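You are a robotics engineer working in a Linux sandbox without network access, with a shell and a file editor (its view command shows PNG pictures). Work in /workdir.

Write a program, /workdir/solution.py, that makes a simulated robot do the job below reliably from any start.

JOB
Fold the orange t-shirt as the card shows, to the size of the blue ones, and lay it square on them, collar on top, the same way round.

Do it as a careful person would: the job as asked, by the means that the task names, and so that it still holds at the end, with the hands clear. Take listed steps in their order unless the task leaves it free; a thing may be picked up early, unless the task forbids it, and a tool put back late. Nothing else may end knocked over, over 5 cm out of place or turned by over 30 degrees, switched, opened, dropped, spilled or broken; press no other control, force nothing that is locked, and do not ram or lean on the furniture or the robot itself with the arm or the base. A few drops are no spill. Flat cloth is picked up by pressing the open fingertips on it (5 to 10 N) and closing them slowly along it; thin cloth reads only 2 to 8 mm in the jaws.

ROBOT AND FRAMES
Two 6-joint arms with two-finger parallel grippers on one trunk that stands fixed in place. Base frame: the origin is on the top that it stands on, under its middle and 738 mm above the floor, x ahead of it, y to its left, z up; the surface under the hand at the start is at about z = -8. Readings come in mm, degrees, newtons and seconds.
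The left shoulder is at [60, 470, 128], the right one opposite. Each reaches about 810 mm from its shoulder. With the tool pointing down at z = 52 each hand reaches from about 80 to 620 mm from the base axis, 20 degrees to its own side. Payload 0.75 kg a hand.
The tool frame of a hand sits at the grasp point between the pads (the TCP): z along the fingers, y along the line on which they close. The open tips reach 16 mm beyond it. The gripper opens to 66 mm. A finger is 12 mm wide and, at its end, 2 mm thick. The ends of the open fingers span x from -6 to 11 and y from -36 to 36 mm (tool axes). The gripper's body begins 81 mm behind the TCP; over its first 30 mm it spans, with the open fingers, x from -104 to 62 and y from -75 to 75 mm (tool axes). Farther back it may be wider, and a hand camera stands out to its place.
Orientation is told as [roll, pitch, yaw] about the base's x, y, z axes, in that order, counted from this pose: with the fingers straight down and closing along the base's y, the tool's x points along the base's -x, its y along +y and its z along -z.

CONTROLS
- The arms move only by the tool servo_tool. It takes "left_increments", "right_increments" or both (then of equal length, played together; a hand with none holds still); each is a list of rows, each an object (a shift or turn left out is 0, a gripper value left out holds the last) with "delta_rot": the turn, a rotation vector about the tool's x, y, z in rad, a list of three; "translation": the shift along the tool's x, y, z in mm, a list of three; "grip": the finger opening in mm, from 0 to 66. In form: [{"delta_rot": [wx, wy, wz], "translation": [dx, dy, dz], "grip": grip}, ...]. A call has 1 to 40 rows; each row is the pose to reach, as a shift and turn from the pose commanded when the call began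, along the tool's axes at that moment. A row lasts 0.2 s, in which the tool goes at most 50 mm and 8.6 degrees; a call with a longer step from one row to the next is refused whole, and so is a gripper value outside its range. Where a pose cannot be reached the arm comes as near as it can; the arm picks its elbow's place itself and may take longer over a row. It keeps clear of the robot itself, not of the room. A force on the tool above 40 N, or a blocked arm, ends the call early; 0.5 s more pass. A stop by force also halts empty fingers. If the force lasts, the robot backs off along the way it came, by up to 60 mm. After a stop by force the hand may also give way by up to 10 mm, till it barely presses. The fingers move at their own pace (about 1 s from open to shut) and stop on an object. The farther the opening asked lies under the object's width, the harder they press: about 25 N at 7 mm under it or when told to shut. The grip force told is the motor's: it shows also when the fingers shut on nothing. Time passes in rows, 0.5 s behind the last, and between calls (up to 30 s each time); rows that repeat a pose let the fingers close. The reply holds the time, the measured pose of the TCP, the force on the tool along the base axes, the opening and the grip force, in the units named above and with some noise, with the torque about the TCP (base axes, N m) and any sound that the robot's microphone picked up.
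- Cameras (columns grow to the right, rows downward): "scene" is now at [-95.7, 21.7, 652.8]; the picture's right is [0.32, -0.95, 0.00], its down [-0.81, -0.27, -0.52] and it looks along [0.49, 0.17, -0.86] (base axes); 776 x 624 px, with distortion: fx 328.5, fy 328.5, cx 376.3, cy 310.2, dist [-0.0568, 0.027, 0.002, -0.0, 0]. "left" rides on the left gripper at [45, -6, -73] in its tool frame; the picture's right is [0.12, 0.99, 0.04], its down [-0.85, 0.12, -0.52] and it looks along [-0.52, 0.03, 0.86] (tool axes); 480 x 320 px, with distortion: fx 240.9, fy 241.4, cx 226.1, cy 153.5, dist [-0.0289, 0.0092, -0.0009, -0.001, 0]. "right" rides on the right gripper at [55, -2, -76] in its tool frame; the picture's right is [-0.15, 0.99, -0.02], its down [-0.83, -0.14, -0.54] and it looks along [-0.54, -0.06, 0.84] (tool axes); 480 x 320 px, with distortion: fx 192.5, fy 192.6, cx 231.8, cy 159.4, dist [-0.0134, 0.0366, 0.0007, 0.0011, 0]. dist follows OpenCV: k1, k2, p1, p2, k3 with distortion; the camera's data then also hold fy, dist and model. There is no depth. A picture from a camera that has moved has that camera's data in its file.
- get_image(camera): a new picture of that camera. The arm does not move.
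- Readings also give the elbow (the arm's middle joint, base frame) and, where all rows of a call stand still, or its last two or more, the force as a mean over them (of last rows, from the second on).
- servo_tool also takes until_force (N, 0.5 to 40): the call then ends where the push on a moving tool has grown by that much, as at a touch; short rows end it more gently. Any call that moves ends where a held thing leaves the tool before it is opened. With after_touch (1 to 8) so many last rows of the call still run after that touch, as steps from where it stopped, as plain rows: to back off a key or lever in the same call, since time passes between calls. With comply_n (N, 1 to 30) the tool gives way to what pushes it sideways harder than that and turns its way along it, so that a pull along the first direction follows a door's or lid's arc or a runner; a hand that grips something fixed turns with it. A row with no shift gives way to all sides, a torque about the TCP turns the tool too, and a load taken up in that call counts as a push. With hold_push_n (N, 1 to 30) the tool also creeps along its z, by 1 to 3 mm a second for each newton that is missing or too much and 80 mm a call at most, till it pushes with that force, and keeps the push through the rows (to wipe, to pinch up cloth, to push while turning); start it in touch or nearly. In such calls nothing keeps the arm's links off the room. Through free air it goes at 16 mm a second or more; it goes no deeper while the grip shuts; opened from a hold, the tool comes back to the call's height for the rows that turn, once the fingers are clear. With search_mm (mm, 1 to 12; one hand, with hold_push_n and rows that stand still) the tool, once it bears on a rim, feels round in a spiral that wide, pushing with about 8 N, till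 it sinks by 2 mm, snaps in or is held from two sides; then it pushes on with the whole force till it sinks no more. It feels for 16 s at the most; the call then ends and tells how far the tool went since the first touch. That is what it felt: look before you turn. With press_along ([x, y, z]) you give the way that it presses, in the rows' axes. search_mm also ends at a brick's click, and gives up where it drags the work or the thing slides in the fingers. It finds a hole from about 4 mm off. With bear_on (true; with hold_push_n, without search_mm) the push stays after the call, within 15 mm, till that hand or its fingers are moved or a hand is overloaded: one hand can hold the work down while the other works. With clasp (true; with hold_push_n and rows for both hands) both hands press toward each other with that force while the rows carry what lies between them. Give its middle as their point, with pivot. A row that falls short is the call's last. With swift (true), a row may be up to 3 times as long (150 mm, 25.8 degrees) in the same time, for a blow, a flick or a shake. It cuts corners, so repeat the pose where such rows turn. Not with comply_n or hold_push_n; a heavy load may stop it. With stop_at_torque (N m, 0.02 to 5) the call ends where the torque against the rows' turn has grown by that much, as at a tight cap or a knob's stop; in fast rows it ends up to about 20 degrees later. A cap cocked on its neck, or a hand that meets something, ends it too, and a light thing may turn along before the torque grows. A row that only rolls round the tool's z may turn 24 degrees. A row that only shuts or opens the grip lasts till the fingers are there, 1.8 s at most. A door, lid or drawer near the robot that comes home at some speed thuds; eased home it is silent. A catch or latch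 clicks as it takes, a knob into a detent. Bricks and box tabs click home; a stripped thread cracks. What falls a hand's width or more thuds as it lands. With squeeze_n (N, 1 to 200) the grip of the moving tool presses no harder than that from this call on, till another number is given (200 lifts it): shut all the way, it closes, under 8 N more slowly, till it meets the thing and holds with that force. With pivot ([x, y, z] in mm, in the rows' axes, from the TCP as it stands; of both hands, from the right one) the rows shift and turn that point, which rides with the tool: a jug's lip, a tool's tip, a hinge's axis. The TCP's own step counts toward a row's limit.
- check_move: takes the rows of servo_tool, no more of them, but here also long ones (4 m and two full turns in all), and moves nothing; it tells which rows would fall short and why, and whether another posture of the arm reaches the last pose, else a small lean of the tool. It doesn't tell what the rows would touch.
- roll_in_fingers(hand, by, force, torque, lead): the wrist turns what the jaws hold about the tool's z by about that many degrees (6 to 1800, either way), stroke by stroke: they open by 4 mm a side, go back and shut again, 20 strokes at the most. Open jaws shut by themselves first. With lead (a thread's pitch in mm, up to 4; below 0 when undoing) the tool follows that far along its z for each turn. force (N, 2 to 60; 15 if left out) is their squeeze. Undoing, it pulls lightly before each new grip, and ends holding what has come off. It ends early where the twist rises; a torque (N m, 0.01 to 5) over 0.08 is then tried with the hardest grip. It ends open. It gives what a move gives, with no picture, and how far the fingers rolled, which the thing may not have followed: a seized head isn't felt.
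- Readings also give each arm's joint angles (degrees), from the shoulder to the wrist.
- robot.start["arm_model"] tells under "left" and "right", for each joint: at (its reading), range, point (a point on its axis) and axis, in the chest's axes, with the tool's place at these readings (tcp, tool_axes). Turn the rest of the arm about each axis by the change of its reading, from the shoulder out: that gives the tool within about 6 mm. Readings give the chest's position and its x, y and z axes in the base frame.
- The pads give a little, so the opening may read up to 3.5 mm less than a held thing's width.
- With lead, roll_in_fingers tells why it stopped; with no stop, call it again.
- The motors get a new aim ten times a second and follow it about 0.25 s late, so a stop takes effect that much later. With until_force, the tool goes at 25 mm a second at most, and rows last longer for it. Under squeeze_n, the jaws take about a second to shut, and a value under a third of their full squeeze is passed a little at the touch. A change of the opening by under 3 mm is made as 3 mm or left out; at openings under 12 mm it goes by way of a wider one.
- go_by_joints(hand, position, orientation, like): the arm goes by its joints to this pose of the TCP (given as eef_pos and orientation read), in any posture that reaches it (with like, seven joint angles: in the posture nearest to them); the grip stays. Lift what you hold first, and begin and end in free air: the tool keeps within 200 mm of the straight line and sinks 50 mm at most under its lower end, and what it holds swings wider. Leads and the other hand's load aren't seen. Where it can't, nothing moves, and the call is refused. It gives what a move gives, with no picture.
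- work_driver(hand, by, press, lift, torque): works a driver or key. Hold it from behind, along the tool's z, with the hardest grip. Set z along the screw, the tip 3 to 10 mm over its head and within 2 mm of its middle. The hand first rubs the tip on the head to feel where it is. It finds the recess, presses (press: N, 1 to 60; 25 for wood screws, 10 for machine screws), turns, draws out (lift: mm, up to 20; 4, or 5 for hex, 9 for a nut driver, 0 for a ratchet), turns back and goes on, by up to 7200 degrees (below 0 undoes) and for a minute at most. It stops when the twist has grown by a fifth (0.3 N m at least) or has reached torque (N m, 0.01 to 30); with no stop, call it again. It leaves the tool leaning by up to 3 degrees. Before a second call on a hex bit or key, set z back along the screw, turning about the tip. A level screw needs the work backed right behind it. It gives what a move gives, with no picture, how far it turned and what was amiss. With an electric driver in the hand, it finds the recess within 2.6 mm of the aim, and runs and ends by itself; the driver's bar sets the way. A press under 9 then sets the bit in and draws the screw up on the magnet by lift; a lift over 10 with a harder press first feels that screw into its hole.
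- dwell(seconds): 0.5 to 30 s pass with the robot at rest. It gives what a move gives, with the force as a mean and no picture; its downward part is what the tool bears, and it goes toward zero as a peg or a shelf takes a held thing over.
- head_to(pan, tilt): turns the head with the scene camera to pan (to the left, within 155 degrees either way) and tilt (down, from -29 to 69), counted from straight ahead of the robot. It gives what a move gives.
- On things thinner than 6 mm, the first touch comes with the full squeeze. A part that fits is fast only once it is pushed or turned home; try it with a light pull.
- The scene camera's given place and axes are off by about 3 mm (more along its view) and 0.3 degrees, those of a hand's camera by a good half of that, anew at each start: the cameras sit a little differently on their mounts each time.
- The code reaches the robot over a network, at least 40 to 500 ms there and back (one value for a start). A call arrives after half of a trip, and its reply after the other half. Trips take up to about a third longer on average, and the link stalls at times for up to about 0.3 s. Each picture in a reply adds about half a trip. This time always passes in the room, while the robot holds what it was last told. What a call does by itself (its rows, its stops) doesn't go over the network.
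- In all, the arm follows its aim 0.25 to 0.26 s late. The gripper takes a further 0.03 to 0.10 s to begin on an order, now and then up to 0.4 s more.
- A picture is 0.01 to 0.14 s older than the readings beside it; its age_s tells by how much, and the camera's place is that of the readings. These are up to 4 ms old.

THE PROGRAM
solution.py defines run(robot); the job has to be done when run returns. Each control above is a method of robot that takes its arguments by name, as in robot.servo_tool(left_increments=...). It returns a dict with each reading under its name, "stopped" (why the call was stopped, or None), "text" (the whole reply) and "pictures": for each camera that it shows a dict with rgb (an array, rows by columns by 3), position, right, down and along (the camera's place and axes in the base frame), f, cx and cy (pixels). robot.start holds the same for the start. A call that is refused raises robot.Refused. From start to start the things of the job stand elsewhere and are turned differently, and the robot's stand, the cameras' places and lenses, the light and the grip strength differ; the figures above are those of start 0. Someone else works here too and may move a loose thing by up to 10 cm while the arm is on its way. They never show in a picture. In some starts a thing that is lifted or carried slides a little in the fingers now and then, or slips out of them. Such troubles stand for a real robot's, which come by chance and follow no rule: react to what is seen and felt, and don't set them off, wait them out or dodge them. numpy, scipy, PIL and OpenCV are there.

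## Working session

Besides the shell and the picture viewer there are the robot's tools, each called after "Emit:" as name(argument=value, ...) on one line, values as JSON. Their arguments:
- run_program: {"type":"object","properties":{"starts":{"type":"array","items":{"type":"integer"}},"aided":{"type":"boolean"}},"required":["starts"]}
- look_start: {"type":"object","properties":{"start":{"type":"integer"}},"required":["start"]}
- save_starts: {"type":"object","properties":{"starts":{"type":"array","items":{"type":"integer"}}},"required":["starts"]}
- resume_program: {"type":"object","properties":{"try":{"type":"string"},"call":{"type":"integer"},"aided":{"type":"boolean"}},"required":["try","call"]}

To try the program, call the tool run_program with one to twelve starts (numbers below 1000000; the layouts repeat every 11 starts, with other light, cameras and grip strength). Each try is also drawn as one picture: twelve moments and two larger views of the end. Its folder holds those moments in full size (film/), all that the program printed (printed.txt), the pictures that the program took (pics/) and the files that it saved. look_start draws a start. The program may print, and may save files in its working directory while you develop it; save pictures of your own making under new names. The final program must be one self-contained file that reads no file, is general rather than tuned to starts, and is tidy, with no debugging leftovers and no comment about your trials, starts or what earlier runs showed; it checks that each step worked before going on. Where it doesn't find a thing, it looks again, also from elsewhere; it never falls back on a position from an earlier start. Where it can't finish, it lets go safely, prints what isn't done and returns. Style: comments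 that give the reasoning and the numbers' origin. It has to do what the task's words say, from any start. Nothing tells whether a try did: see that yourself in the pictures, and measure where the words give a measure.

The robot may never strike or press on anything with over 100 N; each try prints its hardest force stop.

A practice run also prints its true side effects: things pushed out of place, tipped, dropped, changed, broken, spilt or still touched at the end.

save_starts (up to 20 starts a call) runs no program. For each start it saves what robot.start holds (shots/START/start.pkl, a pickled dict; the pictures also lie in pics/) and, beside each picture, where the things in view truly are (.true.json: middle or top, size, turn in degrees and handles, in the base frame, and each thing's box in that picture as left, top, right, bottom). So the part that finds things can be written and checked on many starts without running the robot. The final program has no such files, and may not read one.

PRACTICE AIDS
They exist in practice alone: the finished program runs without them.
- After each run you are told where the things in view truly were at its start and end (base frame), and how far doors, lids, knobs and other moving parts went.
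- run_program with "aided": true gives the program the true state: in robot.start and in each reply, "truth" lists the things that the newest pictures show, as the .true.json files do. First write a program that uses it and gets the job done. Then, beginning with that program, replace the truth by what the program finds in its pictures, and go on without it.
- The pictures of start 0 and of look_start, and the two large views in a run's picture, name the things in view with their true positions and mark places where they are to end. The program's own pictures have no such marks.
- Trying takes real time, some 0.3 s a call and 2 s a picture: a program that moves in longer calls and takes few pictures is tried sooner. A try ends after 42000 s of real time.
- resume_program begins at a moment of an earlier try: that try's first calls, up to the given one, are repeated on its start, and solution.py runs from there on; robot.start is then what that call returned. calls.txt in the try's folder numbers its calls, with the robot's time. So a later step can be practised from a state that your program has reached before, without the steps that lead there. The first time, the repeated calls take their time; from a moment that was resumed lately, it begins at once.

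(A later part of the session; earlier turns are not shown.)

```bash
cd /workdir && wc -l src/*.py dev/*.py && cat src/10_geometry.py src/20_arms.py
```

```text
    60 src/10_geometry.py
   221 src/20_arms.py
   206 src/30_vision.py
   174 src/40_handling.py
   178 src/50_spreading.py
   112 src/60_folding.py
    14 dev/cam.py
   239 dev/exp2.py
   113 dev/exp3.py
    24 dev/exp4.py
    28 dev/exp5.py
     3 dev/ids.py
    11 dev/lib.py
    58 dev/lib0.py
   196 dev/lib1.py
   130 dev/mock.py
    24 dev/mocktest.py
    11 dev/runmock.py
    23 dev/sh2.py
    32 dev/sheet.py
    50 dev/trace.py
    24 dev/util.py
  1931 total
import itertools
from collections import namedtuple

import cv2
import numpy as np
from scipy import ndimage
from scipy.spatial.transform import Rotation

# ---------------------------------------------------------------------------
# Geometry.  Lengths are in mm and angles in degrees, in the base frame.
# ---------------------------------------------------------------------------


def unit(v):
    v = np.asarray(v, float)
    return v / max(np.linalg.norm(v), 1e-9)


def dist(a, b):
    return np.linalg.norm(np.asarray(a, float) - b, axis=-1)


def heading(v):
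    return np.degrees(np.arctan2(v[1], v[0]))


def toward(angle):
    return np.array([np.cos(np.radians(angle)), np.sin(np.radians(angle))])


def left_of(v):
    return np.array([-v[1], v[0]], float)


def wrap(angle, period=360):
    return (angle + period / 2) % period - period / 2


def at(xy, z):
    return np.array([xy[0], xy[1], z], float)


class Frame:
    """Level axes of a shirt: u runs along its middle toward the collar, v to the left of that."""

    def __init__(self, origin, along):
        self.origin, self.along = np.asarray(origin, float), unit(along)
        self.across = left_of(self.along)

    def place(self, u, v):
        return self.origin + u * self.along + v * self.across

    def local(self, points):
        return (points - self.origin) @ self.along, (points - self.origin) @ self.across


class Trouble(Exception):
    """A step did not work; the caller lets go, looks again and goes on from what it sees."""


# ---------------------------------------------------------------------------
# The arms.  A hand's aim is [x, y, z, yaw, lean x, lean y, opening]: the point
# between the fingertips, the turn about the vertical, and the way and angle in
# which the fingers point off the vertical.
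# ---------------------------------------------------------------------------

HANDS = ("left", "right")
SIDE = {"left": 1, "right": -1}
OTHER = {"left": "right", "right": "left"}
SHOULDER = {hand: np.array([60.0, 470.0 * SIDE[hand], 128.0]) for hand in HANDS}
UPPER_ARM, FOREARM, WRIST = 305.9, 300.0, 200.0    # distances of the joint points in arm_model
TIP = 16.0                                         # the fingertips reach this far beyond the TCP
DOWN = np.diag([-1.0, 1.0, -1.0])                  # the tool's axes at orientation [0, 0, 0]
MARGIN = 20.0                                      # the robot itself keeps about 15 mm between its parts
MAST_RADIUS = 30.0                                 # the trunk, as the scene camera shows it
# Balls (x, y, z in tool axes from the TCP, radius) that cover fingers, rail, cameras and wrist.
HAND_BALLS = np.array([[0, -25, -10, 14], [0, 25, -10, 14], [0, -35, -55, 20], [0, 35, -55, 20],
                       [0, -52, -105, 30], [0, 0, -105, 32], [0, 52, -105, 30], [50, 0, -78, 20],
                       [-45, 0, -115, 30], [-78, 0, -110, 32], [0, 0, -150, 40], [0, 0, -200, 40]], float)


def tool_axes(aim):
    lean = Rotation.from_rotvec([aim[5], -aim[4], 0.0], degrees=True)
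    return (lean * Rotation.from_euler("z", aim[3], degrees=True)).as_matrix() @ DOWN


def tool_pose(aim):
    axes = tool_axes(aim)
    return aim[:3] - TIP * axes[:, 2], axes


def outward(hand, point):
    """The level direction in which the arm points when its hand is at this point."""
    return unit(np.asarray(point, float)[:2] - SHOULDER[hand][:2])


def elbow(hand, aim):
    """Where the elbow is for this aim, or None if a joint would come within about 5 degrees of its end."""
    axes = tool_axes(aim)
    wrist = aim[:3] - (WRIST + TIP) * axes[:, 2] - SHOULDER[hand]
    out, span = np.hypot(wrist[0], wrist[1]), np.linalg.norm(wrist)
    # A nearly straight elbow shows its friction as a force of 25 N, so it is kept for when leaning does not suffice.
    if not (out > 70 and 130 < span < min(560 + 1.3 * np.hypot(aim[4], aim[5]), UPPER_ARM + FOREARM - 11)):
        return None
    slope = np.arctan2(out, wrist[2]) - np.arccos((UPPER_ARM**2 + span**2 - FOREARM**2) / (2 * UPPER_ARM * span))
    joint = UPPER_ARM * at(np.sin(slope) * wrist[:2] / out, np.cos(slope))
    forearm = (wrist - joint) / FOREARM
    hinge = unit(np.cross(forearm, axes[:, 2]))
    bend, roll, twist = np.degrees(np.arccos(np.clip(
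        [forearm @ axes[:, 2], hinge[:2] @ left_of(wrist[:2] / out), hinge @ axes[:, 1]], -1, 1)))
    # A nearly straight wrist is avoided too: the forearm would have to spin there.
    if np.degrees(slope) < 78 and 14 < bend < 121 and roll < 80 and twist < 168:
        return SHOULDER[hand] + joint
    return None


def within_reach(hand, aim):
    """The aim with the least extra lean that the arm needs to get there, or None."""
    out = outward(hand, aim)
    for extra in sorted(range(-60, 100, 2), key=abs):
        leant = aim.copy()
        leant[4:6] += extra * out
        if elbow(hand, leant) is not None:
            return leant
    return None


def balls(hand, aim):
    """Balls in the base frame that cover this hand and its forearm."""
    tcp, axes = tool_pose(aim)
    centres = tcp + HAND_BALLS[:, :3] @ axes.T
    forearm = np.linspace(centres[-1], elbow(hand, aim), 7)[1:]
    return np.vstack([np.column_stack([centres, HAND_BALLS[:, 3]]), np.column_stack([forearm, np.full(6, 35.0)])])


def gap(a, b):
    return (dist(a[:, None, :3], b[None, :, :3]) - a[:, None, 3] - b[None, :, 3]).min()


def mast_gap(a):
    return (np.hypot(a[:, 0], a[:, 1]) - a[:, 3]).min() - MAST_RADIUS


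def give(hand, point):
    """mm by which the soft arm yields to 1 N from below; it grows with the square of the lever."""
    return dist(point[:2], SHOULDER[hand][:2]) ** 2 / 3.5e5


class Arms:
    """Moves both hands through absolute aims and keeps track of the commanded poses."""

    def __init__(self, robot):
        self.robot = robot
        self.reply = robot.start
        self.aim = {hand: self.measured(hand) for hand in HANDS}
        self.unsure = set(HANDS)    # hands whose commanded pose is known only as well as it is measured

    def opening(self, hand):
        return self.reply[hand + "_opening"]

    def measured(self, hand):
        turn = Rotation.from_euler("xyz", self.reply[hand + "_orientation"], degrees=True)
        fingers = turn.apply([0.0, 0.0, -1.0])
        tip = np.array(self.reply[hand + "_eef_pos"]) + TIP * fingers
        lean = unit(fingers[:2]) * np.degrees(np.arccos(np.clip(-fingers[2], -1, 1)))
        upright = Rotation.from_rotvec([-lean[1], lean[0], 0.0], degrees=True) * turn
        arm = heading(outward(hand, tip))
        yaw = arm + wrap(heading(upright.apply([1.0, 0.0, 0.0])) - arm)
        return np.array([*tip, yaw, *lean, np.clip(self.opening(hand), 0, 66)])

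    def jump(self, hand, aim):
        """Goes to an aim by the joints, which also makes the commanded pose exactly known."""
        tcp, axes = tool_pose(aim)
        angles = Rotation.from_matrix(axes @ DOWN).as_euler("xyz", degrees=True)
        self.reply = self.robot.go_by_joints(hand=hand, position=tcp.tolist(), orientation=angles.tolist())
        self.aim[hand][:6] = (self.measured(hand) if self.reply["stopped"] else aim)[:6]
        if not self.reply["stopped"]:
            self.unsure.discard(hand)

    def go(self, *legs, **options):
        """Plays legs one after the other.  A leg maps hands to aims and may give "step"
        (mm a row at most) and "rows" (so many at least); an empty leg waits for one row."""
        hands = [hand for hand in HANDS if any(hand in leg for leg in legs)]
        rows = [{hand: self.aim[hand] for hand in hands}]
        for leg in legs:
            rows += self._rows(rows[-1], leg, 3 if options.get("swift") else 1)
        g = min(gap(*(balls(hand, within_reach(hand, row.get(hand, self.aim[hand]))) for hand in HANDS)) for row in rows[::2])  #DEV
        m = min(mast_gap(balls(hand, row[hand])) for row in rows[1:] for hand in row) if len(rows) > 1 and hands else 99  #DEV
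        if g < 10 or m < 8: log('GAP', g, m)  #DEV
        for first in range(1, len(rows), 40):
            self._play(rows[first:first + 40], options)

    def can_follow(self, hand, aims):
        """Whether one hand can go on through these aims without a joint reaching its end or meeting the trunk."""
        rows = [{hand: self.aim[hand]}]
        try:
            for aim in aims:
                rows += self._rows(rows[-1], {hand: aim, "step": 25}, 1)
        except Trouble:
            return False
        return min(mast_gap(balls(hand, row[hand])) for row in rows[1:]) > MARGIN

    @staticmethod
    def _rows(start, leg, haste):
        def reach(hand, aim):
            leant = within_reach(hand, np.array(aim, float))
            if leant is None:
                raise Trouble(f"the {hand} hand cannot reach {np.round(aim[:3])}")
            return leant

        def stride(a, b):
            # A row may shift by 50 mm and turn by 8.6 degrees.
            (p, r), (q, s) = tool_pose(a), tool_pose(b)
            turn = np.degrees(Rotation.from_matrix(r.T @ s).magnitude())
            return max(dist(p, q) / leg.get("step", 48 * haste), turn / (8.3 * haste))

        end = {hand: reach(hand, leg.get(hand, aim)) for hand, aim in start.items()}
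        count = max(leg.get("rows", 1), *(int(np.ceil(stride(start[hand], end[hand]))) for hand in start))
        for count in (count + more for more in (0, 1, 2, 4, 7, 12, 20)):
            rows = [{hand: reach(hand, aim + (end[hand] - aim) * k / count) for hand, aim in start.items()}
                    for k in range(1, count + 1)]
            if all(stride(a[hand], b[hand]) <= 1 for a, b in zip([start] + rows, rows) for hand in start):
                return rows
        raise Trouble("there is no smooth way for the hands")

    def _play(self, rows, options):
        increments = {}
        for hand in rows[0]:
            origin, axes = tool_pose(self.aim[hand])
            increments[hand + "_increments"] = [
                {"translation": (axes.T @ (tool_pose(row[hand])[0] - origin)).tolist(),
                 "delta_rot": Rotation.from_matrix(axes.T @ tool_axes(row[hand])).as_rotvec().tolist(),
                 "grip": float(np.clip(row[hand][6], 0, 66))} for row in rows]
        self.reply = self.robot.servo_tool(**increments, **options)
        for hand, aim in rows[-1].items():
            self.aim[hand] = aim.copy()
        if self.reply["stopped"]:
            # After a stop the robot takes the measured pose as the commanded one.
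            for hand in rows[0]:
                self.aim[hand][:6] = self.measured(hand)[:6]
                self.unsure.add(hand)
            raise Trouble(self.reply["stopped"])


def changed(aim, to=None, by=(0, 0, 0), z=None, yaw=None, lean=None, grip=None):
    """A copy of an aim with some of its parts replaced."""
    aim = np.array(aim, float)
    if to is not None:
        aim[:len(to)] = to
    for where, value in ((2, z), (3, yaw), (slice(4, 6), lean), (6, grip)):
        if value is not None:
            aim[where] = value
    aim[:3] += by
    return aim


def postures(hand, point, closing, slack):
    """Ways to stand both fingertips level at a point, closing along a direction give or take
    slack degrees, as (cost, aim, balls), the best first.  Only a lean about the closing line
    keeps the tips level; beyond 32 degrees the hand's camera or motor comes too near the table."""
    arm, found = heading(outward(hand, point)), []
    for off, flip in itertools.product(np.arange(-slack, slack + 1, 15), (90, -90)):
        yaw = arm + wrap(heading(closing) + off + flip - arm)
        for lean in range(-32, 33, 8):
            aim = np.array([*point, yaw, *(lean * toward(yaw)), 0.0])
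            if abs(yaw - arm) < 125 and all(elbow(hand, changed(aim, by=[0, 0, dz])) is not None for dz in (-10, 15)):
                body = balls(hand, aim)
                if mast_gap(body) > MARGIN:
                    found.append((abs(off) + 0.6 * abs(lean) + 0.1 * abs(yaw - arm), aim, body))
    return sorted(found, key=lambda way: way[0])


def best_postures(ways):
    """Of each hand's postures, the cheapest pair in which the hands clear each other,
    as (cost, {hand: aim}); (inf, None) if there is none."""
    for left, right in sorted(itertools.product(*ways), key=lambda pair: pair[0][0] + pair[1][0])[:4000]:
        if gap(left[2], right[2]) > MARGIN:
            return left[0] + right[0], {"left": left[1], "right": right[1]}
    return np.inf, None
```

```bash
cd /workdir && cat src/40_handling.py
```

```text
# ---------------------------------------------------------------------------
# Handling cloth: the moves that all steps of the job are made of.
# ---------------------------------------------------------------------------

TRAVEL_Z = 115.0    # fingertips at this height pass over the heap and the pile

# Where the fingertips meet on the cloth and how they get there.  In a scoop the inner finger pins
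# the cloth down at that point, and the outer one comes along the table in the direction of closing.
Grip = namedtuple("Grip", "point closing opening scoop")


def corner_grip(shirt, tip, depth=14, opening=44):
    """The fingers straddle a corner and pleat up all its layers.  The less cloth
    stands out beyond the grip, the less can stay folded over when it is laid down."""
    out = shirt.pointing(tip)
    return Grip(tip - depth * out, left_of(out), opening, False)


def edge_grip(edge, inward, depth):
    """The fingers take an edge by its two faces, which leaves no pleat in it."""
    return Grip(edge + depth * inward, inward, min(depth + 16, 66), True)


def parked(hand):
    """An aim beside the work, out of the scene camera's way."""
    return np.array([300.0, 440.0 * SIDE[hand], 230.0, 0.0, 0.0, 0.0, 50.0])


def clear_of_mast(hand, aim):
    """The aim, leant so far that the hand's body stays off the trunk."""
    for extra in range(0, 45, 2):
        leant = within_reach(hand, changed(aim, lean=aim[4:6] - extra * unit(aim[:2])))
        if leant is not None and mast_gap(balls(hand, leant)) > MARGIN:
            return leant
    raise Trouble(f"the {hand} hand cannot get to {np.round(aim[:3])}")


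def apart(aims):
    """The aims, with two hands leant away from each other as far as their bodies need."""
    if len(aims) == 1:
        return aims
    for extra in range(0, 60, 4):
        leant = {hand: clear_of_mast(hand, changed(aim, lean=aim[4:6] + extra * unit(aims[OTHER[hand]][:2] - aim[:2])))
                 for hand, aim in aims.items()}
        if gap(*(balls(hand, aim) for hand, aim in leant.items())) > MARGIN:
            return leant
    raise Trouble("the hands would be in each other's way")


class Handling:
    def __init__(self, robot):
        self.robot = robot
        self.arms = Arms(robot)
        self.table = 0.0    # height of the table
        self.floor = {}     # the same, as each arm reads it

    def picture(self, camera="scene"):
        return self.robot.get_image(camera=camera)["pictures"][camera]

    def look(self, height=4):
        """The shirt as it lies now, its border taken to be this far above the table."""
        return Shirt(self.picture(), self.table + height)

    def park(self, hands=HANDS):
        arms = self.arms
        rise = {hand: changed(arms.aim[hand], z=TRAVEL_Z) for hand in hands if arms.aim[hand][2] < TRAVEL_Z - 30}
        arms.go(rise, {hand: parked(hand) for hand in hands})
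        for hand in sorted(arms.unsure.intersection(hands)):
            arms.jump(hand, parked(hand))

    def hover(self, aims, above=32):
        """Brings the hands over their aims.  Returns the aims, shifted against what the soft joints miss."""
        arms = self.arms
        arms.go(apart({hand: clear_of_mast(hand, changed(aim, z=max(TRAVEL_Z, aim[2] + 70))) for hand, aim in aims.items()}),
                {hand: changed(aim, by=[0, 0, above]) for hand, aim in aims.items()})
        misses = {hand: aim[:2] - arms.measured(hand)[:2] for hand, aim in aims.items()}
        if max(np.linalg.norm(miss) for miss in misses.values()) > 25:
            arms.unsure.update(aims)
            raise Trouble("a hand did not get to its place")
        return {hand: changed(aim, by=at(0.7 * misses[hand], 0)) for hand, aim in aims.items()}

    def correction(self, hand, shirt, point):
        """From a point of the scene camera's map to where a hovering hand's own camera sees it."""
        shift = hand_camera_shift(self.picture(hand), shirt, point, shirt.z - self.table + self.floor[hand])
        self.robot.note(shift, point)  #DEV
        if shift is None:
            raise Trouble("the shirt is not where it was seen")
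        return shift

    def stances(self, grips, slack):
        """The cost and the aims for these grips; a hand without one stays where it is."""
        return best_postures([postures(hand, at(grips[hand].point, self.floor[hand]), grips[hand].closing, slack)
                              if hand in grips else [(0, None, balls(hand, within_reach(hand, self.arms.aim[hand])))]
                              for hand in HANDS])

    def pinch(self, shirt, grips, slack=45, lift=30, aims=None):
        """Pinches up cloth from the table with one hand or both.  Returns the hand cameras' corrections."""
        for g in grips.values(): self.robot.mark(g.point - g.closing * g.opening * (1 if g.scoop else .5), g.point + g.closing * g.opening * (0 if g.scoop else .5))  #DEV
        aims = aims or self.stances(grips, slack)[1]
        if aims is None:
            raise Trouble("the cloth is out of reach there")
        sweeps, starts = {}, {}
        for hand, grip in grips.items():
            line = left_of(toward(aims[hand][3]))
            inward = grip.scoop * line * np.sign(line @ grip.closing)
            # Tilted by 5 degrees, the outer finger is on the table when the inner one is on the cloth.
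            sweeps[hand] = inward * grip.opening / 2
            starts[hand] = changed(aims[hand], by=at(-sweeps[hand], 0), lean=aims[hand][4:6] + 5 * inward, grip=grip.opening)
        starts = self.hover(starts, shirt.z - self.table + 30)
        shifts = {hand: self.correction(hand, shirt, grip.point - sweeps[hand]) for hand, grip in grips.items()}

        def closing(share, height):
            """The aims with the fingers so far shut; at height 0 they press with 5 N."""
            return {hand: clear_of_mast(hand, changed(aim, by=at(shifts[hand] + share * sweeps[hand], height - 5 * give(hand, aim)),
                                                      grip=(1 - share) * aim[6])) for hand, aim in starts.items()}

        self.arms.go({**closing(0, 1.5), "rows": 3}, closing(0.2, 0), closing(0.5, -1), closing(0.8, -1), closing(1, 0),
                     closing(1, 1.5), closing(1, 3), {**closing(1, lift), "rows": 2})
        self.check_hold(grips)
        return shifts

    def check_hold(self, hands):
        for hand in hands:
            if self.arms.opening(hand) < 1.0:    # cloth reads 2 mm or more, empty jaws 0
                raise Trouble(f"the {hand} hand holds nothing")

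    def let_go(self, hands, away=None, opening=30):
        """Opens, draws the fingers off the cloth and parks."""
        aims = {hand: self.arms.aim[hand] for hand in hands}
        away = away or {hand: np.zeros(2) for hand in hands}
        self.arms.go(*[{hand: changed(aim, by=at(share * away[hand], rise), grip=opening) for hand, aim in aims.items()}
                       for share, rise in ((0, 1.5), (0.2, 3), (0.6, 6), (1, 30), (1, 78))])
        self.park(hands)

    def carried(self, hand, point, turn=0.0, lean=0.0):
        """The aim that takes a holding hand to a point, as upright as it can be, turned as far as its wrist allows."""
        arm = heading(outward(hand, point))
        yaw = arm + np.clip(self.arms.aim[hand][3] + turn - arm, -130, 130)
        return clear_of_mast(hand, changed(self.arms.aim[hand], to=point, yaw=yaw, lean=lean))

    def span(self):
        """From the right hand's aim to the left one's."""
        return self.arms.aim["left"][:2] - self.arms.aim["right"][:2]

    def pair(self, middle, z, width, angle=90.0):
        """Aims for both hands, the left one lying from the right one in the direction angle."""
        turn = wrap(angle - heading(self.span()))
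        return apart({hand: self.carried(hand, at(middle + SIDE[hand] * width / 2 * toward(angle), self.floor[hand] + z),
                                         turn) for hand in HANDS})

    def lift_pair(self, middle, z, angle=90.0):
        """Lifts what both hands hold, then swings them round each other at a constant distance."""
        start = (self.arms.aim["left"][:3] + self.arms.aim["right"][:3]) / 2
        width, first = dist(self.arms.aim["left"][:3], self.arms.aim["right"][:3]), heading(self.span())
        self.arms.go(*[self.pair(start[:2] + share * (middle - start[:2]), start[2] + rise * (z - start[2]),
                                 width, first + share * wrap(angle - first))
                       for share, rise in ((0.15, 0.4), (0.55, 0.8), (1, 1))])
        self.check_hold(HANDS)

    def stretch(self, limit):
        """Draws the hands apart till the cloth holds the soft arms back.  Returns their distance then."""
        arms, lags = self.arms, []
        while True:
            width = np.linalg.norm(self.span())
            reached = dist(arms.measured("left")[:2], arms.measured("right")[:2])
            lags.append(width - reached)
            # Friction alone leaves the hands up to about 14 mm short.
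            if lags[-1] > max(min(lags), 12) + 9 or width >= limit - 1:
                log('stretch', width, reached)  #DEV
                return reached
            step = at(unit(self.span()) * min(20, (limit - width) / 2), 0)
            arms.go({hand: changed(arms.aim[hand], by=SIDE[hand] * step) for hand in HANDS})
```

```bash
cd /workdir && cat src/50_spreading.py src/60_folding.py
```

```text
# ---------------------------------------------------------------------------
# Step 1 of the card: face down, spread flat.
# ---------------------------------------------------------------------------

HEM_X = 122.0    # the spread shirt reaches from here, just before the trunk, to the end of the arms' common reach


class Spreading(Handling):
    def feel_table(self):
        """Sets both hands down on bare spots, a little deeper each time, till the table holds them up."""
        colours = level_map(self.picture(), 0.0)
        room = ndimage.distance_transform_edt(~(largest(is_orange(colours)) | largest(is_blue(colours))))
        aims = {}
        for hand in HANDS:
            spots = np.array([(x, y * SIDE[hand]) for y in (130, 200, 270, 340) for x in (440, 480, 330, 140)], float)
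            spot = spots[np.argmax(np.minimum(value_at(room, spots), 60))]
            aims[hand] = changed(parked(hand), to=at(spot, 0), yaw=heading(outward(hand, spot)), grip=20)
        aims = self.hover(aims, 20)
        for z in range(-2, -40, -5):
            self.arms.go({**{hand: changed(aim, z=z) for hand, aim in aims.items()}, "step": 8})
            self.floor = {hand: self.arms.measured(hand)[2] for hand in HANDS}
            if min(self.floor.values()) > z + 1.5:
                break
        self.table = float(np.mean(list(self.floor.values())))
        self.park()

    def place_pile(self, picture):
        """Finds the pile, and from it the side of the table and the lane in which there is room to work."""
        self.pile = find_pile(picture, self.table)
        self.far_hand = "left" if self.pile.middle[1] < 0 else "right"
        self.pile_hand = OTHER[self.far_hand]
        self.side = SIDE[self.far_hand]
        x, y = self.pile.points[:, 0], self.pile.points[:, 1] * self.side
        self.edge = float(y.max())
        self.lane = self.side * max(0.0, float((y + np.interp(x - HEM_X, [215, 235, 320], [172, 205, 243])).max()))

    def survey(self):
        for hand in HANDS:
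            self.arms.jump(hand, parked(hand))
        self.robot.head_to(pan=0, tilt=54)
        self.feel_table()
        self.place_pile(self.picture())

    def draw_out(self):
        """Takes the heap in its middle and drags it away from the pile, so that an end of the shirt trails."""
        arms, side = self.arms, self.side
        middle = self.look(35).points.mean(0)
        hand = self.far_hand if middle[1] * side > -30 else self.pile_hand
        aim = changed(parked(hand), to=at(middle, self.table + 48), yaw=heading(outward(hand, middle)))
        arms.go({hand: changed(aim, z=140)}, {hand: aim, "step": 35},
                *[{hand: changed(aim, by=[0, 0, -1.5 * k], grip=0)} for k in (1, 2, 3, 4)],
                {hand: changed(aim, z=200, grip=0)})
        self.check_hold([hand])
        y = max(-70, self.edge + 80)
        arms.go({hand: self.carried(hand, [320, side * y, 370])},
                {hand: self.carried(hand, [320, side * (y + 320), 45]), "step": 45})
        self.let_go([hand])

    def pass_on(self, hand):
        """Lets the shirt hang from one hand, trails its lowest point on the table and takes that with the other."""
        arms, other = self.arms, OTHER[hand]
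        if hand == self.pile_hand:
            y = max(-90, self.edge + 60)
            hang, end = np.array([255, 150]), np.array([255 + np.sqrt(250**2 - (150 - y) ** 2), y])
        else:
            hang = np.array([300, max(-20, self.edge + 90)])
            end = hang + [0, 270]
        hang, end = hang * [1, self.side], end * [1, self.side]
        if arms.aim[other][6] == 0:
            aside = arms.aim[hand][:2] + 50 * SIDE[hand] * unit(self.span())
            arms.go({hand: self.carried(hand, at(aside, 330))},
                    {hand: self.carried(hand, at(aside, 420)), other: changed(arms.aim[other], grip=50)})
        arms.go({hand: self.carried(hand, at(hang, 520)), other: parked(other)}, {},
                {hand: self.carried(hand, at(end, 250)), "step": 40})
        self.check_hold([hand])
        shirt = self.look()
        self.pinch(shirt, {other: corner_grip(shirt, shirt.farthest([0, SIDE[other]]), 17)})

    def lay_diagonally(self, shirt, direction):
        """From any grip the lowest point is a far end of the shirt, so passing it on ends with one hand at a
        corner of the hem and the other at the opposite shoulder.  Laid down so, it shows a third corner."""
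        arms, side = self.arms, self.side
        tip = shirt.farthest(direction)
        if not self.stances({self.pile_hand: corner_grip(shirt, tip, 17)}, 90)[1]:
            self.fetch(shirt, tip, np.array([300, side * max(0, self.edge + 80)]) - tip)
            shirt = self.look()
            tip = shirt.farthest([0, -side])
        self.pinch(shirt, {self.pile_hand: corner_grip(shirt, tip, 17)}, slack=90)
        self.pass_on(self.pile_hand)
        self.pass_on(self.far_hand)
        y = side * (max(-90, self.edge + 45) + 235)
        arms.go(self.pair([360, y], 340, 400))
        width = self.stretch(480)
        arms.go(self.pair([490, y], 310, width), {**self.pair([225, y], 30, width), "step": 45})
        self.let_go(HANDS)
        return "diagonal" if width > 450 else "unknown"

    def lay_by_corners(self, shirt, left, right):
        """Lets the shirt hang from two corners, if it can be with the left hand at the first, and lays it
        down toward the robot.  Their distance tells whether they are the hem's or end a side."""
        for a, b in ((left, right), (right, left)):
            grips = {hand: corner_grip(shirt, tip, 13, 40) for hand, tip in zip(HANDS, (a, b))}
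            if abs(wrap(heading(a - b) - 90)) < 140 and self.stances(grips, 90)[1]:
                break
        else:
            self.fetch(shirt, max(left, right, key=np.linalg.norm), np.array([300, self.lane]) - (left + right) / 2)
            return "unknown"
        self.pinch(shirt, grips, slack=90)
        self.lift_pair(np.array([340, self.lane]), 445)
        width = self.stretch(max(340, np.linalg.norm(self.span())))

        def leg(x, z, step=45):
            return {**self.pair([x, self.lane], z, width), "step": step}

        if width > 322:
            self.arms.go(leg(530, 430), leg(225, 45), leg(170, 14, 30))
        else:
            # Hanging sleeves flop to the side that last faced the table.  A dip the
            # other way round brings them to the upper side, where they fall open.
            self.arms.go(leg(530, self.dip, 40), leg(550, 425))
            self.robot.snap()  #DEV
            self.arms.go(leg(HEM_X + 70, 40), leg(HEM_X, 12, 30))
        self.let_go(HANDS, away={hand: np.array([-6, 15 * SIDE[hand]]) for hand in HANDS})
        return "side" if width > 322 else "hem"

    def fetch(self, shirt, tip, way):
        hand = "left" if tip[1] + way[1] / 2 > 0 else "right"
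        self.pinch(shirt, {hand: corner_grip(shirt, tip)}, slack=90)
        self.arms.go({hand: self.carried(hand, at(tip + way, 50))})
        self.let_go([hand])

    def draw_sleeves(self, shirt, spread):
        """Draws the sleeves apart and a little forward, which takes the folds out of the shoulders."""
        self.pinch(shirt, {hand: corner_grip(shirt, shirt.farthest(SIDE[hand] * spread.across + 0.6 * spread.along), 11, 36)
                           for hand in HANDS}, lift=20)
        pull = {hand: SIDE[hand] * spread.across * 18 + spread.along * 12 for hand in HANDS}
        self.arms.go({hand: changed(self.arms.aim[hand], by=at(pull[hand], 0)) for hand in HANDS}, {})
        self.let_go(HANDS, away={hand: 0.5 * pull[hand] for hand in HANDS})

    def turn_face_down(self, shirt, spread):
        """Lays the shirt sideways from the shoulders, front first, so that the hem can be taken the other way round."""
        grips = {hand: corner_grip(shirt, shirt.farthest(0.5 * SIDE[hand] * spread.across + spread.along,
                                                          spread.place(spread.length - 25, 130 * SIDE[hand]), 30)) for hand in HANDS}
        self.pinch(shirt, grips)
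        width = dist(grips["left"].point, grips["right"].point)
        angle, y = 90 - 90 * self.side, max(-40, self.edge + 70)
        self.lift_pair(np.array([300, self.side * y]), 420, angle)
        self.arms.go({**self.pair([290, self.side * 220], 130, width, angle), "step": 40},
                     self.pair([290, self.side * 220], 60, width, angle))
        self.let_go(HANDS)

    def spread_step(self, shirt, done):
        """Takes the next step toward the spread shirt; returns its name, or None when the shirt lies ready."""
        hem, side = shirt.hem(), self.side
        if done[-1] == "diagonal":
            corner, third = shirt.farthest([-0.3, -side]), shirt.farthest([1, -0.5 * side])
            if dist(corner, third) > 170:
                likely_hem = shirt.notch(corner, third) < 18 and dist(corner, third) < HEM + 20
                return self.lay_by_corners(shirt, *((third, corner) if side > 0 or (likely_hem and self.prefer) else (corner, third)))
        elif done[-1] == "side" and hem is None:
            hem = (shirt.farthest([side, -1.5 * side]), shirt.farthest([-side, -1.5 * side]))[::-1]
        if hem is None or dist(*hem) < 170:
            return self.lay_diagonally(shirt, [(0.8, 0, -0.5)[len(done) % 3], -side])
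        spread = Spread(shirt) if shirt.area > 100000 and abs(heading(hem[0] - hem[1]) - 90) < 25 else None
        if spread is None or spread.length < 355:
            return self.lay_by_corners(shirt, *(hem[::-1] if shirt.print_area() > 300 and done[-1] != "turn" else hem))
        log('spread', spread.width, spread.length, heading(spread.along), shirt.area, *spread.sleeves.values())  #DEV
        if shirt.print_area() > 1500:
            self.turn_face_down(shirt, spread)
            return "turn"
        if (spread.length < 405 or spread.width < 280 or min(spread.sleeves.values()) < 195) and done[-2:] != ["hem", "hem"] and done[-1] != "sleeves":
            return self.lay_by_corners(shirt, *hem)
        if done[-1] != "sleeves" and self.draw:
            self.draw_sleeves(shirt, spread)
            return "sleeves"
        return None


# ---------------------------------------------------------------------------
# Steps 2 to 4 of the card.
# ---------------------------------------------------------------------------


class Folding(Spreading):
    def fold_side(self, shirt, spread, side):
        """Folds one side in by its sleeve and its corner of the hem; the edge stays taut between the hands."""
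        arms, inward = self.arms, -side * spread.across
        corner, sleeve = shirt.farthest(-inward - spread.along), shirt.farthest(0.6 * spread.along - inward)
        sleeve_hand = "left" if side > 0 else "right"
        hem_hand = OTHER[sleeve_hand]
        plain = {sleeve_hand: corner_grip(shirt, sleeve, 11, 34), hem_hand: corner_grip(shirt, corner, 11, 34)}
        grips = dict(plain)
        if self.side_grip:
            u, v = spread.local(shirt.points)
            grips = {sleeve_hand: edge_grip(sleeve, -shirt.pointing(sleeve), 22),
                     hem_hand: edge_grip(spread.place(14, side * border(u, side * v, 12, 16)[0]), inward, 20)}
            for hand in HANDS:
                if not postures(hand, at(grips[hand].point, self.table), grips[hand].closing, 15):
                    grips[hand] = plain[hand]
        shifts = self.pinch(shirt, grips, slack=60, lift=14)
        # The first fold is also the chance to draw the shirt to where both hands reach its other side.
        drag = -inward * (np.clip(abs(spread.origin[1]) - 50, 0, 60) if side != self.side else 0)
        half = (self.pile.width - 5) / 2
        hinges, radii = {}, {}
        for hand, grip in grips.items():
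            radii[hand] = side * spread.local(grip.point)[1] - half
            hinges[hand] = grip.point + shifts[hand] + drag + radii[hand] * inward
        log('fold', drag, *radii.values(), [g.scoop for g in grips.values()])  #DEV

        def leg(across, up, rest):
            return {**apart({hand: self.carried(hand, at(
                hinges[hand] + inward * (across * radii[hand] - max(across, 0) * (14 if grips[hand].scoop else 24)),
                self.floor[hand] + up * radii[hand] + rest + (5 if hand == sleeve_hand else 0))) for hand in HANDS}), "step": 32}

        first = [leg(-0.85, 0, 62)] if drag.any() else []
        arms.go(*first, leg(-0.6, 0.55, 20), leg(0, 0.75, 18), leg(0.7, 0.3, 24), leg(1, 0, 17))
        self.check_hold(HANDS)
        self.let_go(HANDS, away={hand: 12 * inward for hand in HANDS}, opening=24)
        spread.origin = spread.origin + drag

    def fold_hem_up(self, shirt, spread):
        arms, strip = self.arms, Oblong(shirt.points, spread.along)
        log('strip', strip.width, strip.length, heading(strip.along))  #DEV
        u, v = strip.local(shirt.points)
        grips = {}
        for hand in HANDS:
            out = np.median(border(u, SIDE[hand] * v, 15, 45)) - 26
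            edge = strip.place(-np.median(border(SIDE[hand] * v, -u, out - 10, out + 10)), SIDE[hand] * out)
            grips[hand] = (corner_grip(shirt, shirt.farthest(SIDE[hand] * strip.across - 0.6 * strip.along), 16, 44),
                           edge_grip(edge, strip.along, 26), Grip(edge + 13 * strip.along, strip.across, 40, False))[self.hem_grip]
        shifts = self.pinch(shirt, grips, slack=60, lift=14)
        starts = {hand: arms.aim[hand][:2] for hand in HANDS}
        ends = {}
        for hand, grip in grips.items():
            depth, out = strip.local(grip.point)
            ends[hand] = strip.place(strip.length - 60 - 14 - depth, out) + shifts[hand]
        arms.go(*[{**apart({hand: self.carried(hand, at(starts[hand] + share * (ends[hand] - starts[hand]), self.floor[hand] + z))
                            for hand in HANDS}), "step": 32}
                  for share, z in ((0.06, 150), (0.4, 160), (0.85, 75), (1, 30))])
        self.check_hold(HANDS)
        self.robot.snap()  #DEV
        self.let_go(HANDS, away={hand: 12 * strip.along for hand in HANDS}, opening=26)

    def turn_onto_pile(self, shirt, spread):
        arms, hand = self.arms, self.pile_hand
        pile = find_pile(shirt.picture, self.table)
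        packet = Oblong(shirt.points, spread.along)
        log('packet', packet.width, packet.length, heading(packet.along))  #DEV
        top = self.floor[hand] + 40
        half = packet.length / 2
        # The grip's place on the border, from the packet's middle, in its own axes.
        gu, gv = ((-half, 0), (half, 0), (half - 4, -self.side * (packet.width / 2 - 4)))[self.turn_grip]
        depth = (40, 52, 44)[self.turn_grip]
        edge = packet.middle + gu * packet.along + gv * packet.across
        end = pile.middle + gu * pile.along - gv * pile.across
        inward, onward = unit(packet.middle - edge), unit(pile.middle - end)
        grip = edge_grip(edge, inward, depth)
        hang = 2 * np.hypot(gu, gv) - depth

        def route(start, turn, lean):
            def aim(point, way, share, z, yaw, lean=0):
                return np.array([*(point + (depth + share * hang) * way), z, yaw, *(lean * way), 0.0])
            yaw = start[3] + turn
            return [aim(edge, inward, 0.35, 0.65 * hang, start[3]), aim(edge, inward, 0.7, hang + 80, start[3]),
                    aim(end, onward, 1.08, top + hang + 40, yaw), aim(end, onward, 0.6, top + 0.72 * hang, yaw, 0.2 * lean),
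                    aim(end, onward, 0.17, top + 0.3 * hang, yaw, 0.7 * lean), aim(end, onward, 0, top + 18, yaw, lean)]

        turn = wrap(heading(-onward) - heading(inward))
        choices = ((start, route(start, whole, lean), lean)
                   for _, start, _ in postures(hand, at(grip.point, self.floor[hand]), inward, 15)[:12]
                   for whole in (turn, turn - 360 * np.sign(turn)) for lean in (35, 15)
                   if abs(start[3] + whole - heading(outward(hand, pile.middle))) < 190)
        start, aims, lean = next((choice for choice in choices
                                  if arms.can_follow(hand, [changed(choice[0], z=TRAVEL_Z), choice[0]] + choice[1])), (None,) * 3)
        if start is None:
            raise Trouble("there is no way to the pile")
        log('route', start, aims[-1])  #DEV
        self.pinch(shirt, {hand: grip}, lift=14, aims={hand: start})
        arms.go(*[{hand: aim, "step": 35} for aim in aims[:2]])
        self.robot.snap()  #DEV
        arms.go({hand: aims[2], "step": 35})
        self.robot.snap()  #DEV
        arms.go(*[{hand: aim, "step": 28} for aim in aims[3:]])
        self.robot.snap()  #DEV
        aim = arms.aim[hand]
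        arms.go(*[{hand: changed(aim, by=at(-back * onward, rise), grip=opening)}
                  for back, rise, opening in ((2, 2, 15), (8, 5, 30), (16, 9, 46), (24, 12, 46), (44, 18, 46), (56, 40, 46))])
        self.park()
```

```bash
cd /workdir && cat src/30_vision.py
```

```text
# ---------------------------------------------------------------------------
# Seeing.  Pictures are redrawn as maps of a level plane, 1 mm a pixel, with x
# upward and y to the left.
# ---------------------------------------------------------------------------

MAP_X, MAP_Y = 660, 620        # the far and the left border of a map
MAP_SHAPE = (720, 1240)
HEM = 295.0                    # the width of the shirt's body as the scene camera shows it spread


def project(picture, points):
    """The pixels at which a camera sees points of the base frame."""
    rays = np.asarray(points, float) - picture["position"]
    depth = np.maximum(rays @ picture["along"], 1.0)
    x, y = rays @ picture["right"] / depth, rays @ picture["down"] / depth
    k1, k2, p1, p2, k3 = picture["dist"]
    r2 = x * x + y * y
    radial = 1 + r2 * (k1 + r2 * (k2 + r2 * k3))
    return np.stack([picture["cx"] + picture["f"] * (x * radial + 2 * p1 * x * y + p2 * (r2 + 2 * x * x)),
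                     picture["cy"] + picture["fy"] * (y * radial + 2 * p2 * x * y + p1 * (r2 + 2 * y * y))], -1)


def plane_view(picture, corner, shape, z):
    """What a picture shows of the plane at height z, from its far left corner on; black outside the picture."""
    rows, columns = np.indices(shape)
    pixels = project(picture, np.stack([corner[0] - rows, corner[1] - columns, np.full(shape, z)], -1))
    pixels = pixels.astype(np.float32)
    rgb = cv2.remap(picture["rgb"].astype(np.float32), pixels[..., 0], pixels[..., 1], cv2.INTER_LINEAR)
    return cv2.GaussianBlur(rgb, (0, 0), 1)


def table_colour(rgb, share):
    """The colour of the brightest share of a view: the white table's, in this camera and light."""
    sample = rgb[::5, ::5].reshape(-1, 3).astype(np.float32)
    light = sample.sum(1)
    return np.maximum(np.median(sample[light >= np.quantile(light, 1 - share)], 0), 1)


def level_map(picture, z):
    """The scene camera's map of the plane at height z, with the colours scaled so that the table is (1, 1, 1)."""
    rgb = plane_view(picture, (MAP_X, MAP_Y), MAP_SHAPE, z)
    return rgb / table_colour(rgb[MAP_X - 520:MAP_X - 60, MAP_Y - 360:MAP_Y + 360], 0.4)


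def places(mask):
    """Base-frame x and y of a mask's pixels."""
    return np.column_stack([MAP_X - rows, MAP_Y - columns]).astype(float)


def value_at(image, points):
    points = np.asarray(points, float)
    rows = np.clip(np.round(MAP_X - points[..., 0]).astype(int), 0, MAP_SHAPE[0] - 1)
    columns = np.clip(np.round(MAP_Y - points[..., 1]).astype(int), 0, MAP_SHAPE[1] - 1)
    return image[rows, columns]


def disc(radius):
    return cv2.getStructuringElement(cv2.MORPH_ELLIPSE, (2 * radius + 1, 2 * radius + 1))


def largest(mask):
    """The largest patch of a mask, with its holes filled."""
    mask = cv2.morphologyEx(mask.astype(np.uint8), cv2.MORPH_OPEN, disc(2))
    count, labels, stats, _ = cv2.connectedComponentsWithStats(mask)
    if count < 2:
        return np.zeros(mask.shape, bool)
    return ndimage.binary_fill_holes(labels == 1 + stats[1:, cv2.CC_STAT_AREA].argmax())


def is_orange(colours):
    # The cloth's blue is about a quarter of its red; the table's, also in the cloth's warm shadow, over 3/4.
    red, green, blue = np.moveaxis(colours, -1, 0)
    return (blue < 0.58 * red) & (green < 0.84 * red) & (red > 0.13)


def is_blue(colours):
    red, green, blue = np.moveaxis(colours, -1, 0)
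    return (red < 0.75 * blue) & (green < 0.92 * blue) & (blue > 0.24)


class Shirt:
    """What one picture shows of the orange shirt, taken to lie at height z."""

    def __init__(self, picture, z):
        self.picture, self.z = picture, z
        self.colours = level_map(picture, z)
        self.orange = is_orange(self.colours)
        self.mask = largest(self.orange)
        self.points = places(self.mask)
        self.area = len(self.points)
        self.distance = cv2.distanceTransform((~self.mask).astype(np.uint8), cv2.DIST_L2, 5)

    def pointing(self, tip):
        """The direction in which the cloth ends at this point of its border."""
        return unit(tip - self.points[dist(self.points, tip) < 45].mean(0))

    def farthest(self, direction, near=None, radius=50):
        """The cloth's outermost point in a direction, if wanted among those that are near a place."""
        away = np.zeros(self.area) if near is None else dist(self.points, near)
        points = self.points[away < away.min() + radius]
        reach = points @ unit(direction)
        return points[reach > reach.max() - 2].mean(0)

    def print_area(self):
        """How much of the front's white print, about 5000 mm2 in all, is in view."""
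        return np.count_nonzero(largest(self.mask & ~self.orange & (self.colours.min(2) > 0.6)))

    def notch(self, a, b):
        """How far the cloth falls back from the line between two of its points."""
        return value_at(self.distance, np.linspace(a, b, 60)).max()

    def hem(self):
        """The hem's corners, the left one first as seen from outside, or None.
        The hem is the only straight edge of its length that ends in two corners."""
        hull = cv2.convexHull(self.points.astype(np.float32))[:, 0]
        found = []
        for angle in range(0, 360, 6):
            left, right = (hull[np.argmax(hull @ toward(angle + turn))] for turn in (-27, 27))
            misfit = abs(dist(left, right) - HEM) / 15
            if misfit < 4:
                frame = Frame(left, left_of(right - left))
                bulge = -frame.local(hull)[0].min()
                # Next to a corner the cloth does not spread much beyond it.
                u, v = frame.local(self.points[::7])
                flare = max(v[u < 60].max(), -v[u < 60].min() - dist(left, right))
                misfit += bulge / 15 + self.notch(left, right) / 7 + max(flare - 30, 0) / 10
                found.append((misfit + max(250 - u.max(), 0) / 20, angle, left, right))
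        return min(found)[2:] if found and min(found)[0] < 5 else None


def hand_camera_shift(picture, shirt, point, z):
    """By how much a hand's own camera sees the cloth round a point shifted against the scene camera's map;
    None if the two disagree.  The hand's camera shares the errors of its arm's readings, so they drop out."""
    half, search = 45, 24
    view = plane_view(picture, point + half, (2 * half + 1,) * 2, z) / table_colour(picture["rgb"], 0.1)
    cloth = is_orange(view)
    table = ~cloth & (view.mean(2) > 0.4)    # the black fingers count as neither
    weights = (cloth.astype(np.float32) - table) * np.exp(-((np.indices(cloth.shape) - half) ** 2).sum(0) / 1200)
    steps = np.moveaxis(half + search - np.indices((2 * (half + search) + 1,) * 2), 0, -1)
    mapped = 2 * value_at(shirt.orange, point + steps).astype(np.float32) - 1
    agreement = cv2.matchTemplate(mapped, weights.astype(np.float32), cv2.TM_CCORR) / max(abs(weights).sum(), 1)
    shifts = np.moveaxis(np.indices(agreement.shape) - search, 0, -1)
    # Along a straight edge all shifts fit alike; the smallest is taken.
    best = np.unravel_index(np.argmax(agreement - (shifts**2).sum(2) / 6000), agreement.shape)
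    return shifts[best].astype(float) if agreement[best] > 0.7 else None


def border(stations, values, low, high):
    """The greatest value in each 4 mm wide strip of stations between low and high."""
    count = max(1, int((high - low) // 4))
    inside = (stations >= low) & (stations < low + 4 * count - 1e-6)
    tops = np.full(count, values.min())
    np.maximum.at(tops, ((stations[inside] - low) // 4).astype(int), values[inside])
    return tops


class Oblong(Frame):
    """The rectangle that a folded shirt's edges follow; the origin is the middle of the edge opposite the collar."""

    def __init__(self, points, along):
        super().__init__(points.mean(0), along)
        for _ in range(3):
            u, v = self.local(points)
            left, right = (border(u, side * v, 0.65 * u.min(), 0.65 * u.max()) for side in (1, -1))
            bottom, top = (np.median(border(v, side * u, 0.7 * v.min(), 0.7 * v.max())) for side in (-1, 1))
            slope = np.polyfit(4 * np.arange(len(left)), (left - right) / 2, 1)[0]
            self.width, self.length = np.median(left + right), top + bottom
            super().__init__(self.place((top - bottom) / 2, np.median(left - right) / 2),
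                             self.along + slope * self.across)
        self.points, self.middle = points, self.origin
        self.origin = self.place(-self.length / 2, 0)


def find_pile(picture, table):
    """The top blue shirt, or None.  Its rounded edges are widest about 26 mm above the table."""
    colours = level_map(picture, table + 26)
    mask = largest(is_blue(colours))
    points = places(mask)
    if len(points) < 20000:
        return None
    box = cv2.boxPoints(cv2.minAreaRect(points.astype(np.float32)))
    along = unit(max(box[1] - box[0], box[2] - box[1], key=np.linalg.norm))
    # The collar is the only narrow dark band on it.
    shade = cv2.morphologyEx(cv2.GaussianBlur(colours.sum(2), (0, 0), 2), cv2.MORPH_BLACKHAT, disc(14))
    shade[ndimage.distance_transform_edt(mask) < 14] = 0
    collar = places(shade >= np.sort(shade[mask])[-1000]).mean(0)
    return Oblong(points, along * np.sign((collar - points.mean(0)) @ along))


class Spread(Frame):
    """The shirt lying open, hem toward the robot; the origin is the middle of the hem."""

    def __init__(self, shirt):
        body = Oblong(shirt.points[shirt.points[:, 0] < shirt.points[:, 0].min() + 240], [1, 0])
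        u, v = body.local(shirt.points)
        # The collar's two points, about 104 mm apart, stand out from the line of the shoulders.
        top = np.maximum(border(v, u, -120, 120), 0.7 * u.max())
        peaks = ndimage.gaussian_filter1d(top, 1, mode="nearest") - ndimage.gaussian_filter1d(top, 4, mode="nearest")
        neck = 21 + np.argmax(peaks[8:26] + peaks[34:52])
        super().__init__(body.origin, body.place(top[neck], 4 * neck - 118) - body.origin)
        self.width, self.length = body.width, top[neck]
        u, v = self.local(shirt.points)
        self.sleeves = {side: (side * v).max() for side in (1, -1)}    # how far they reach from the middle
```

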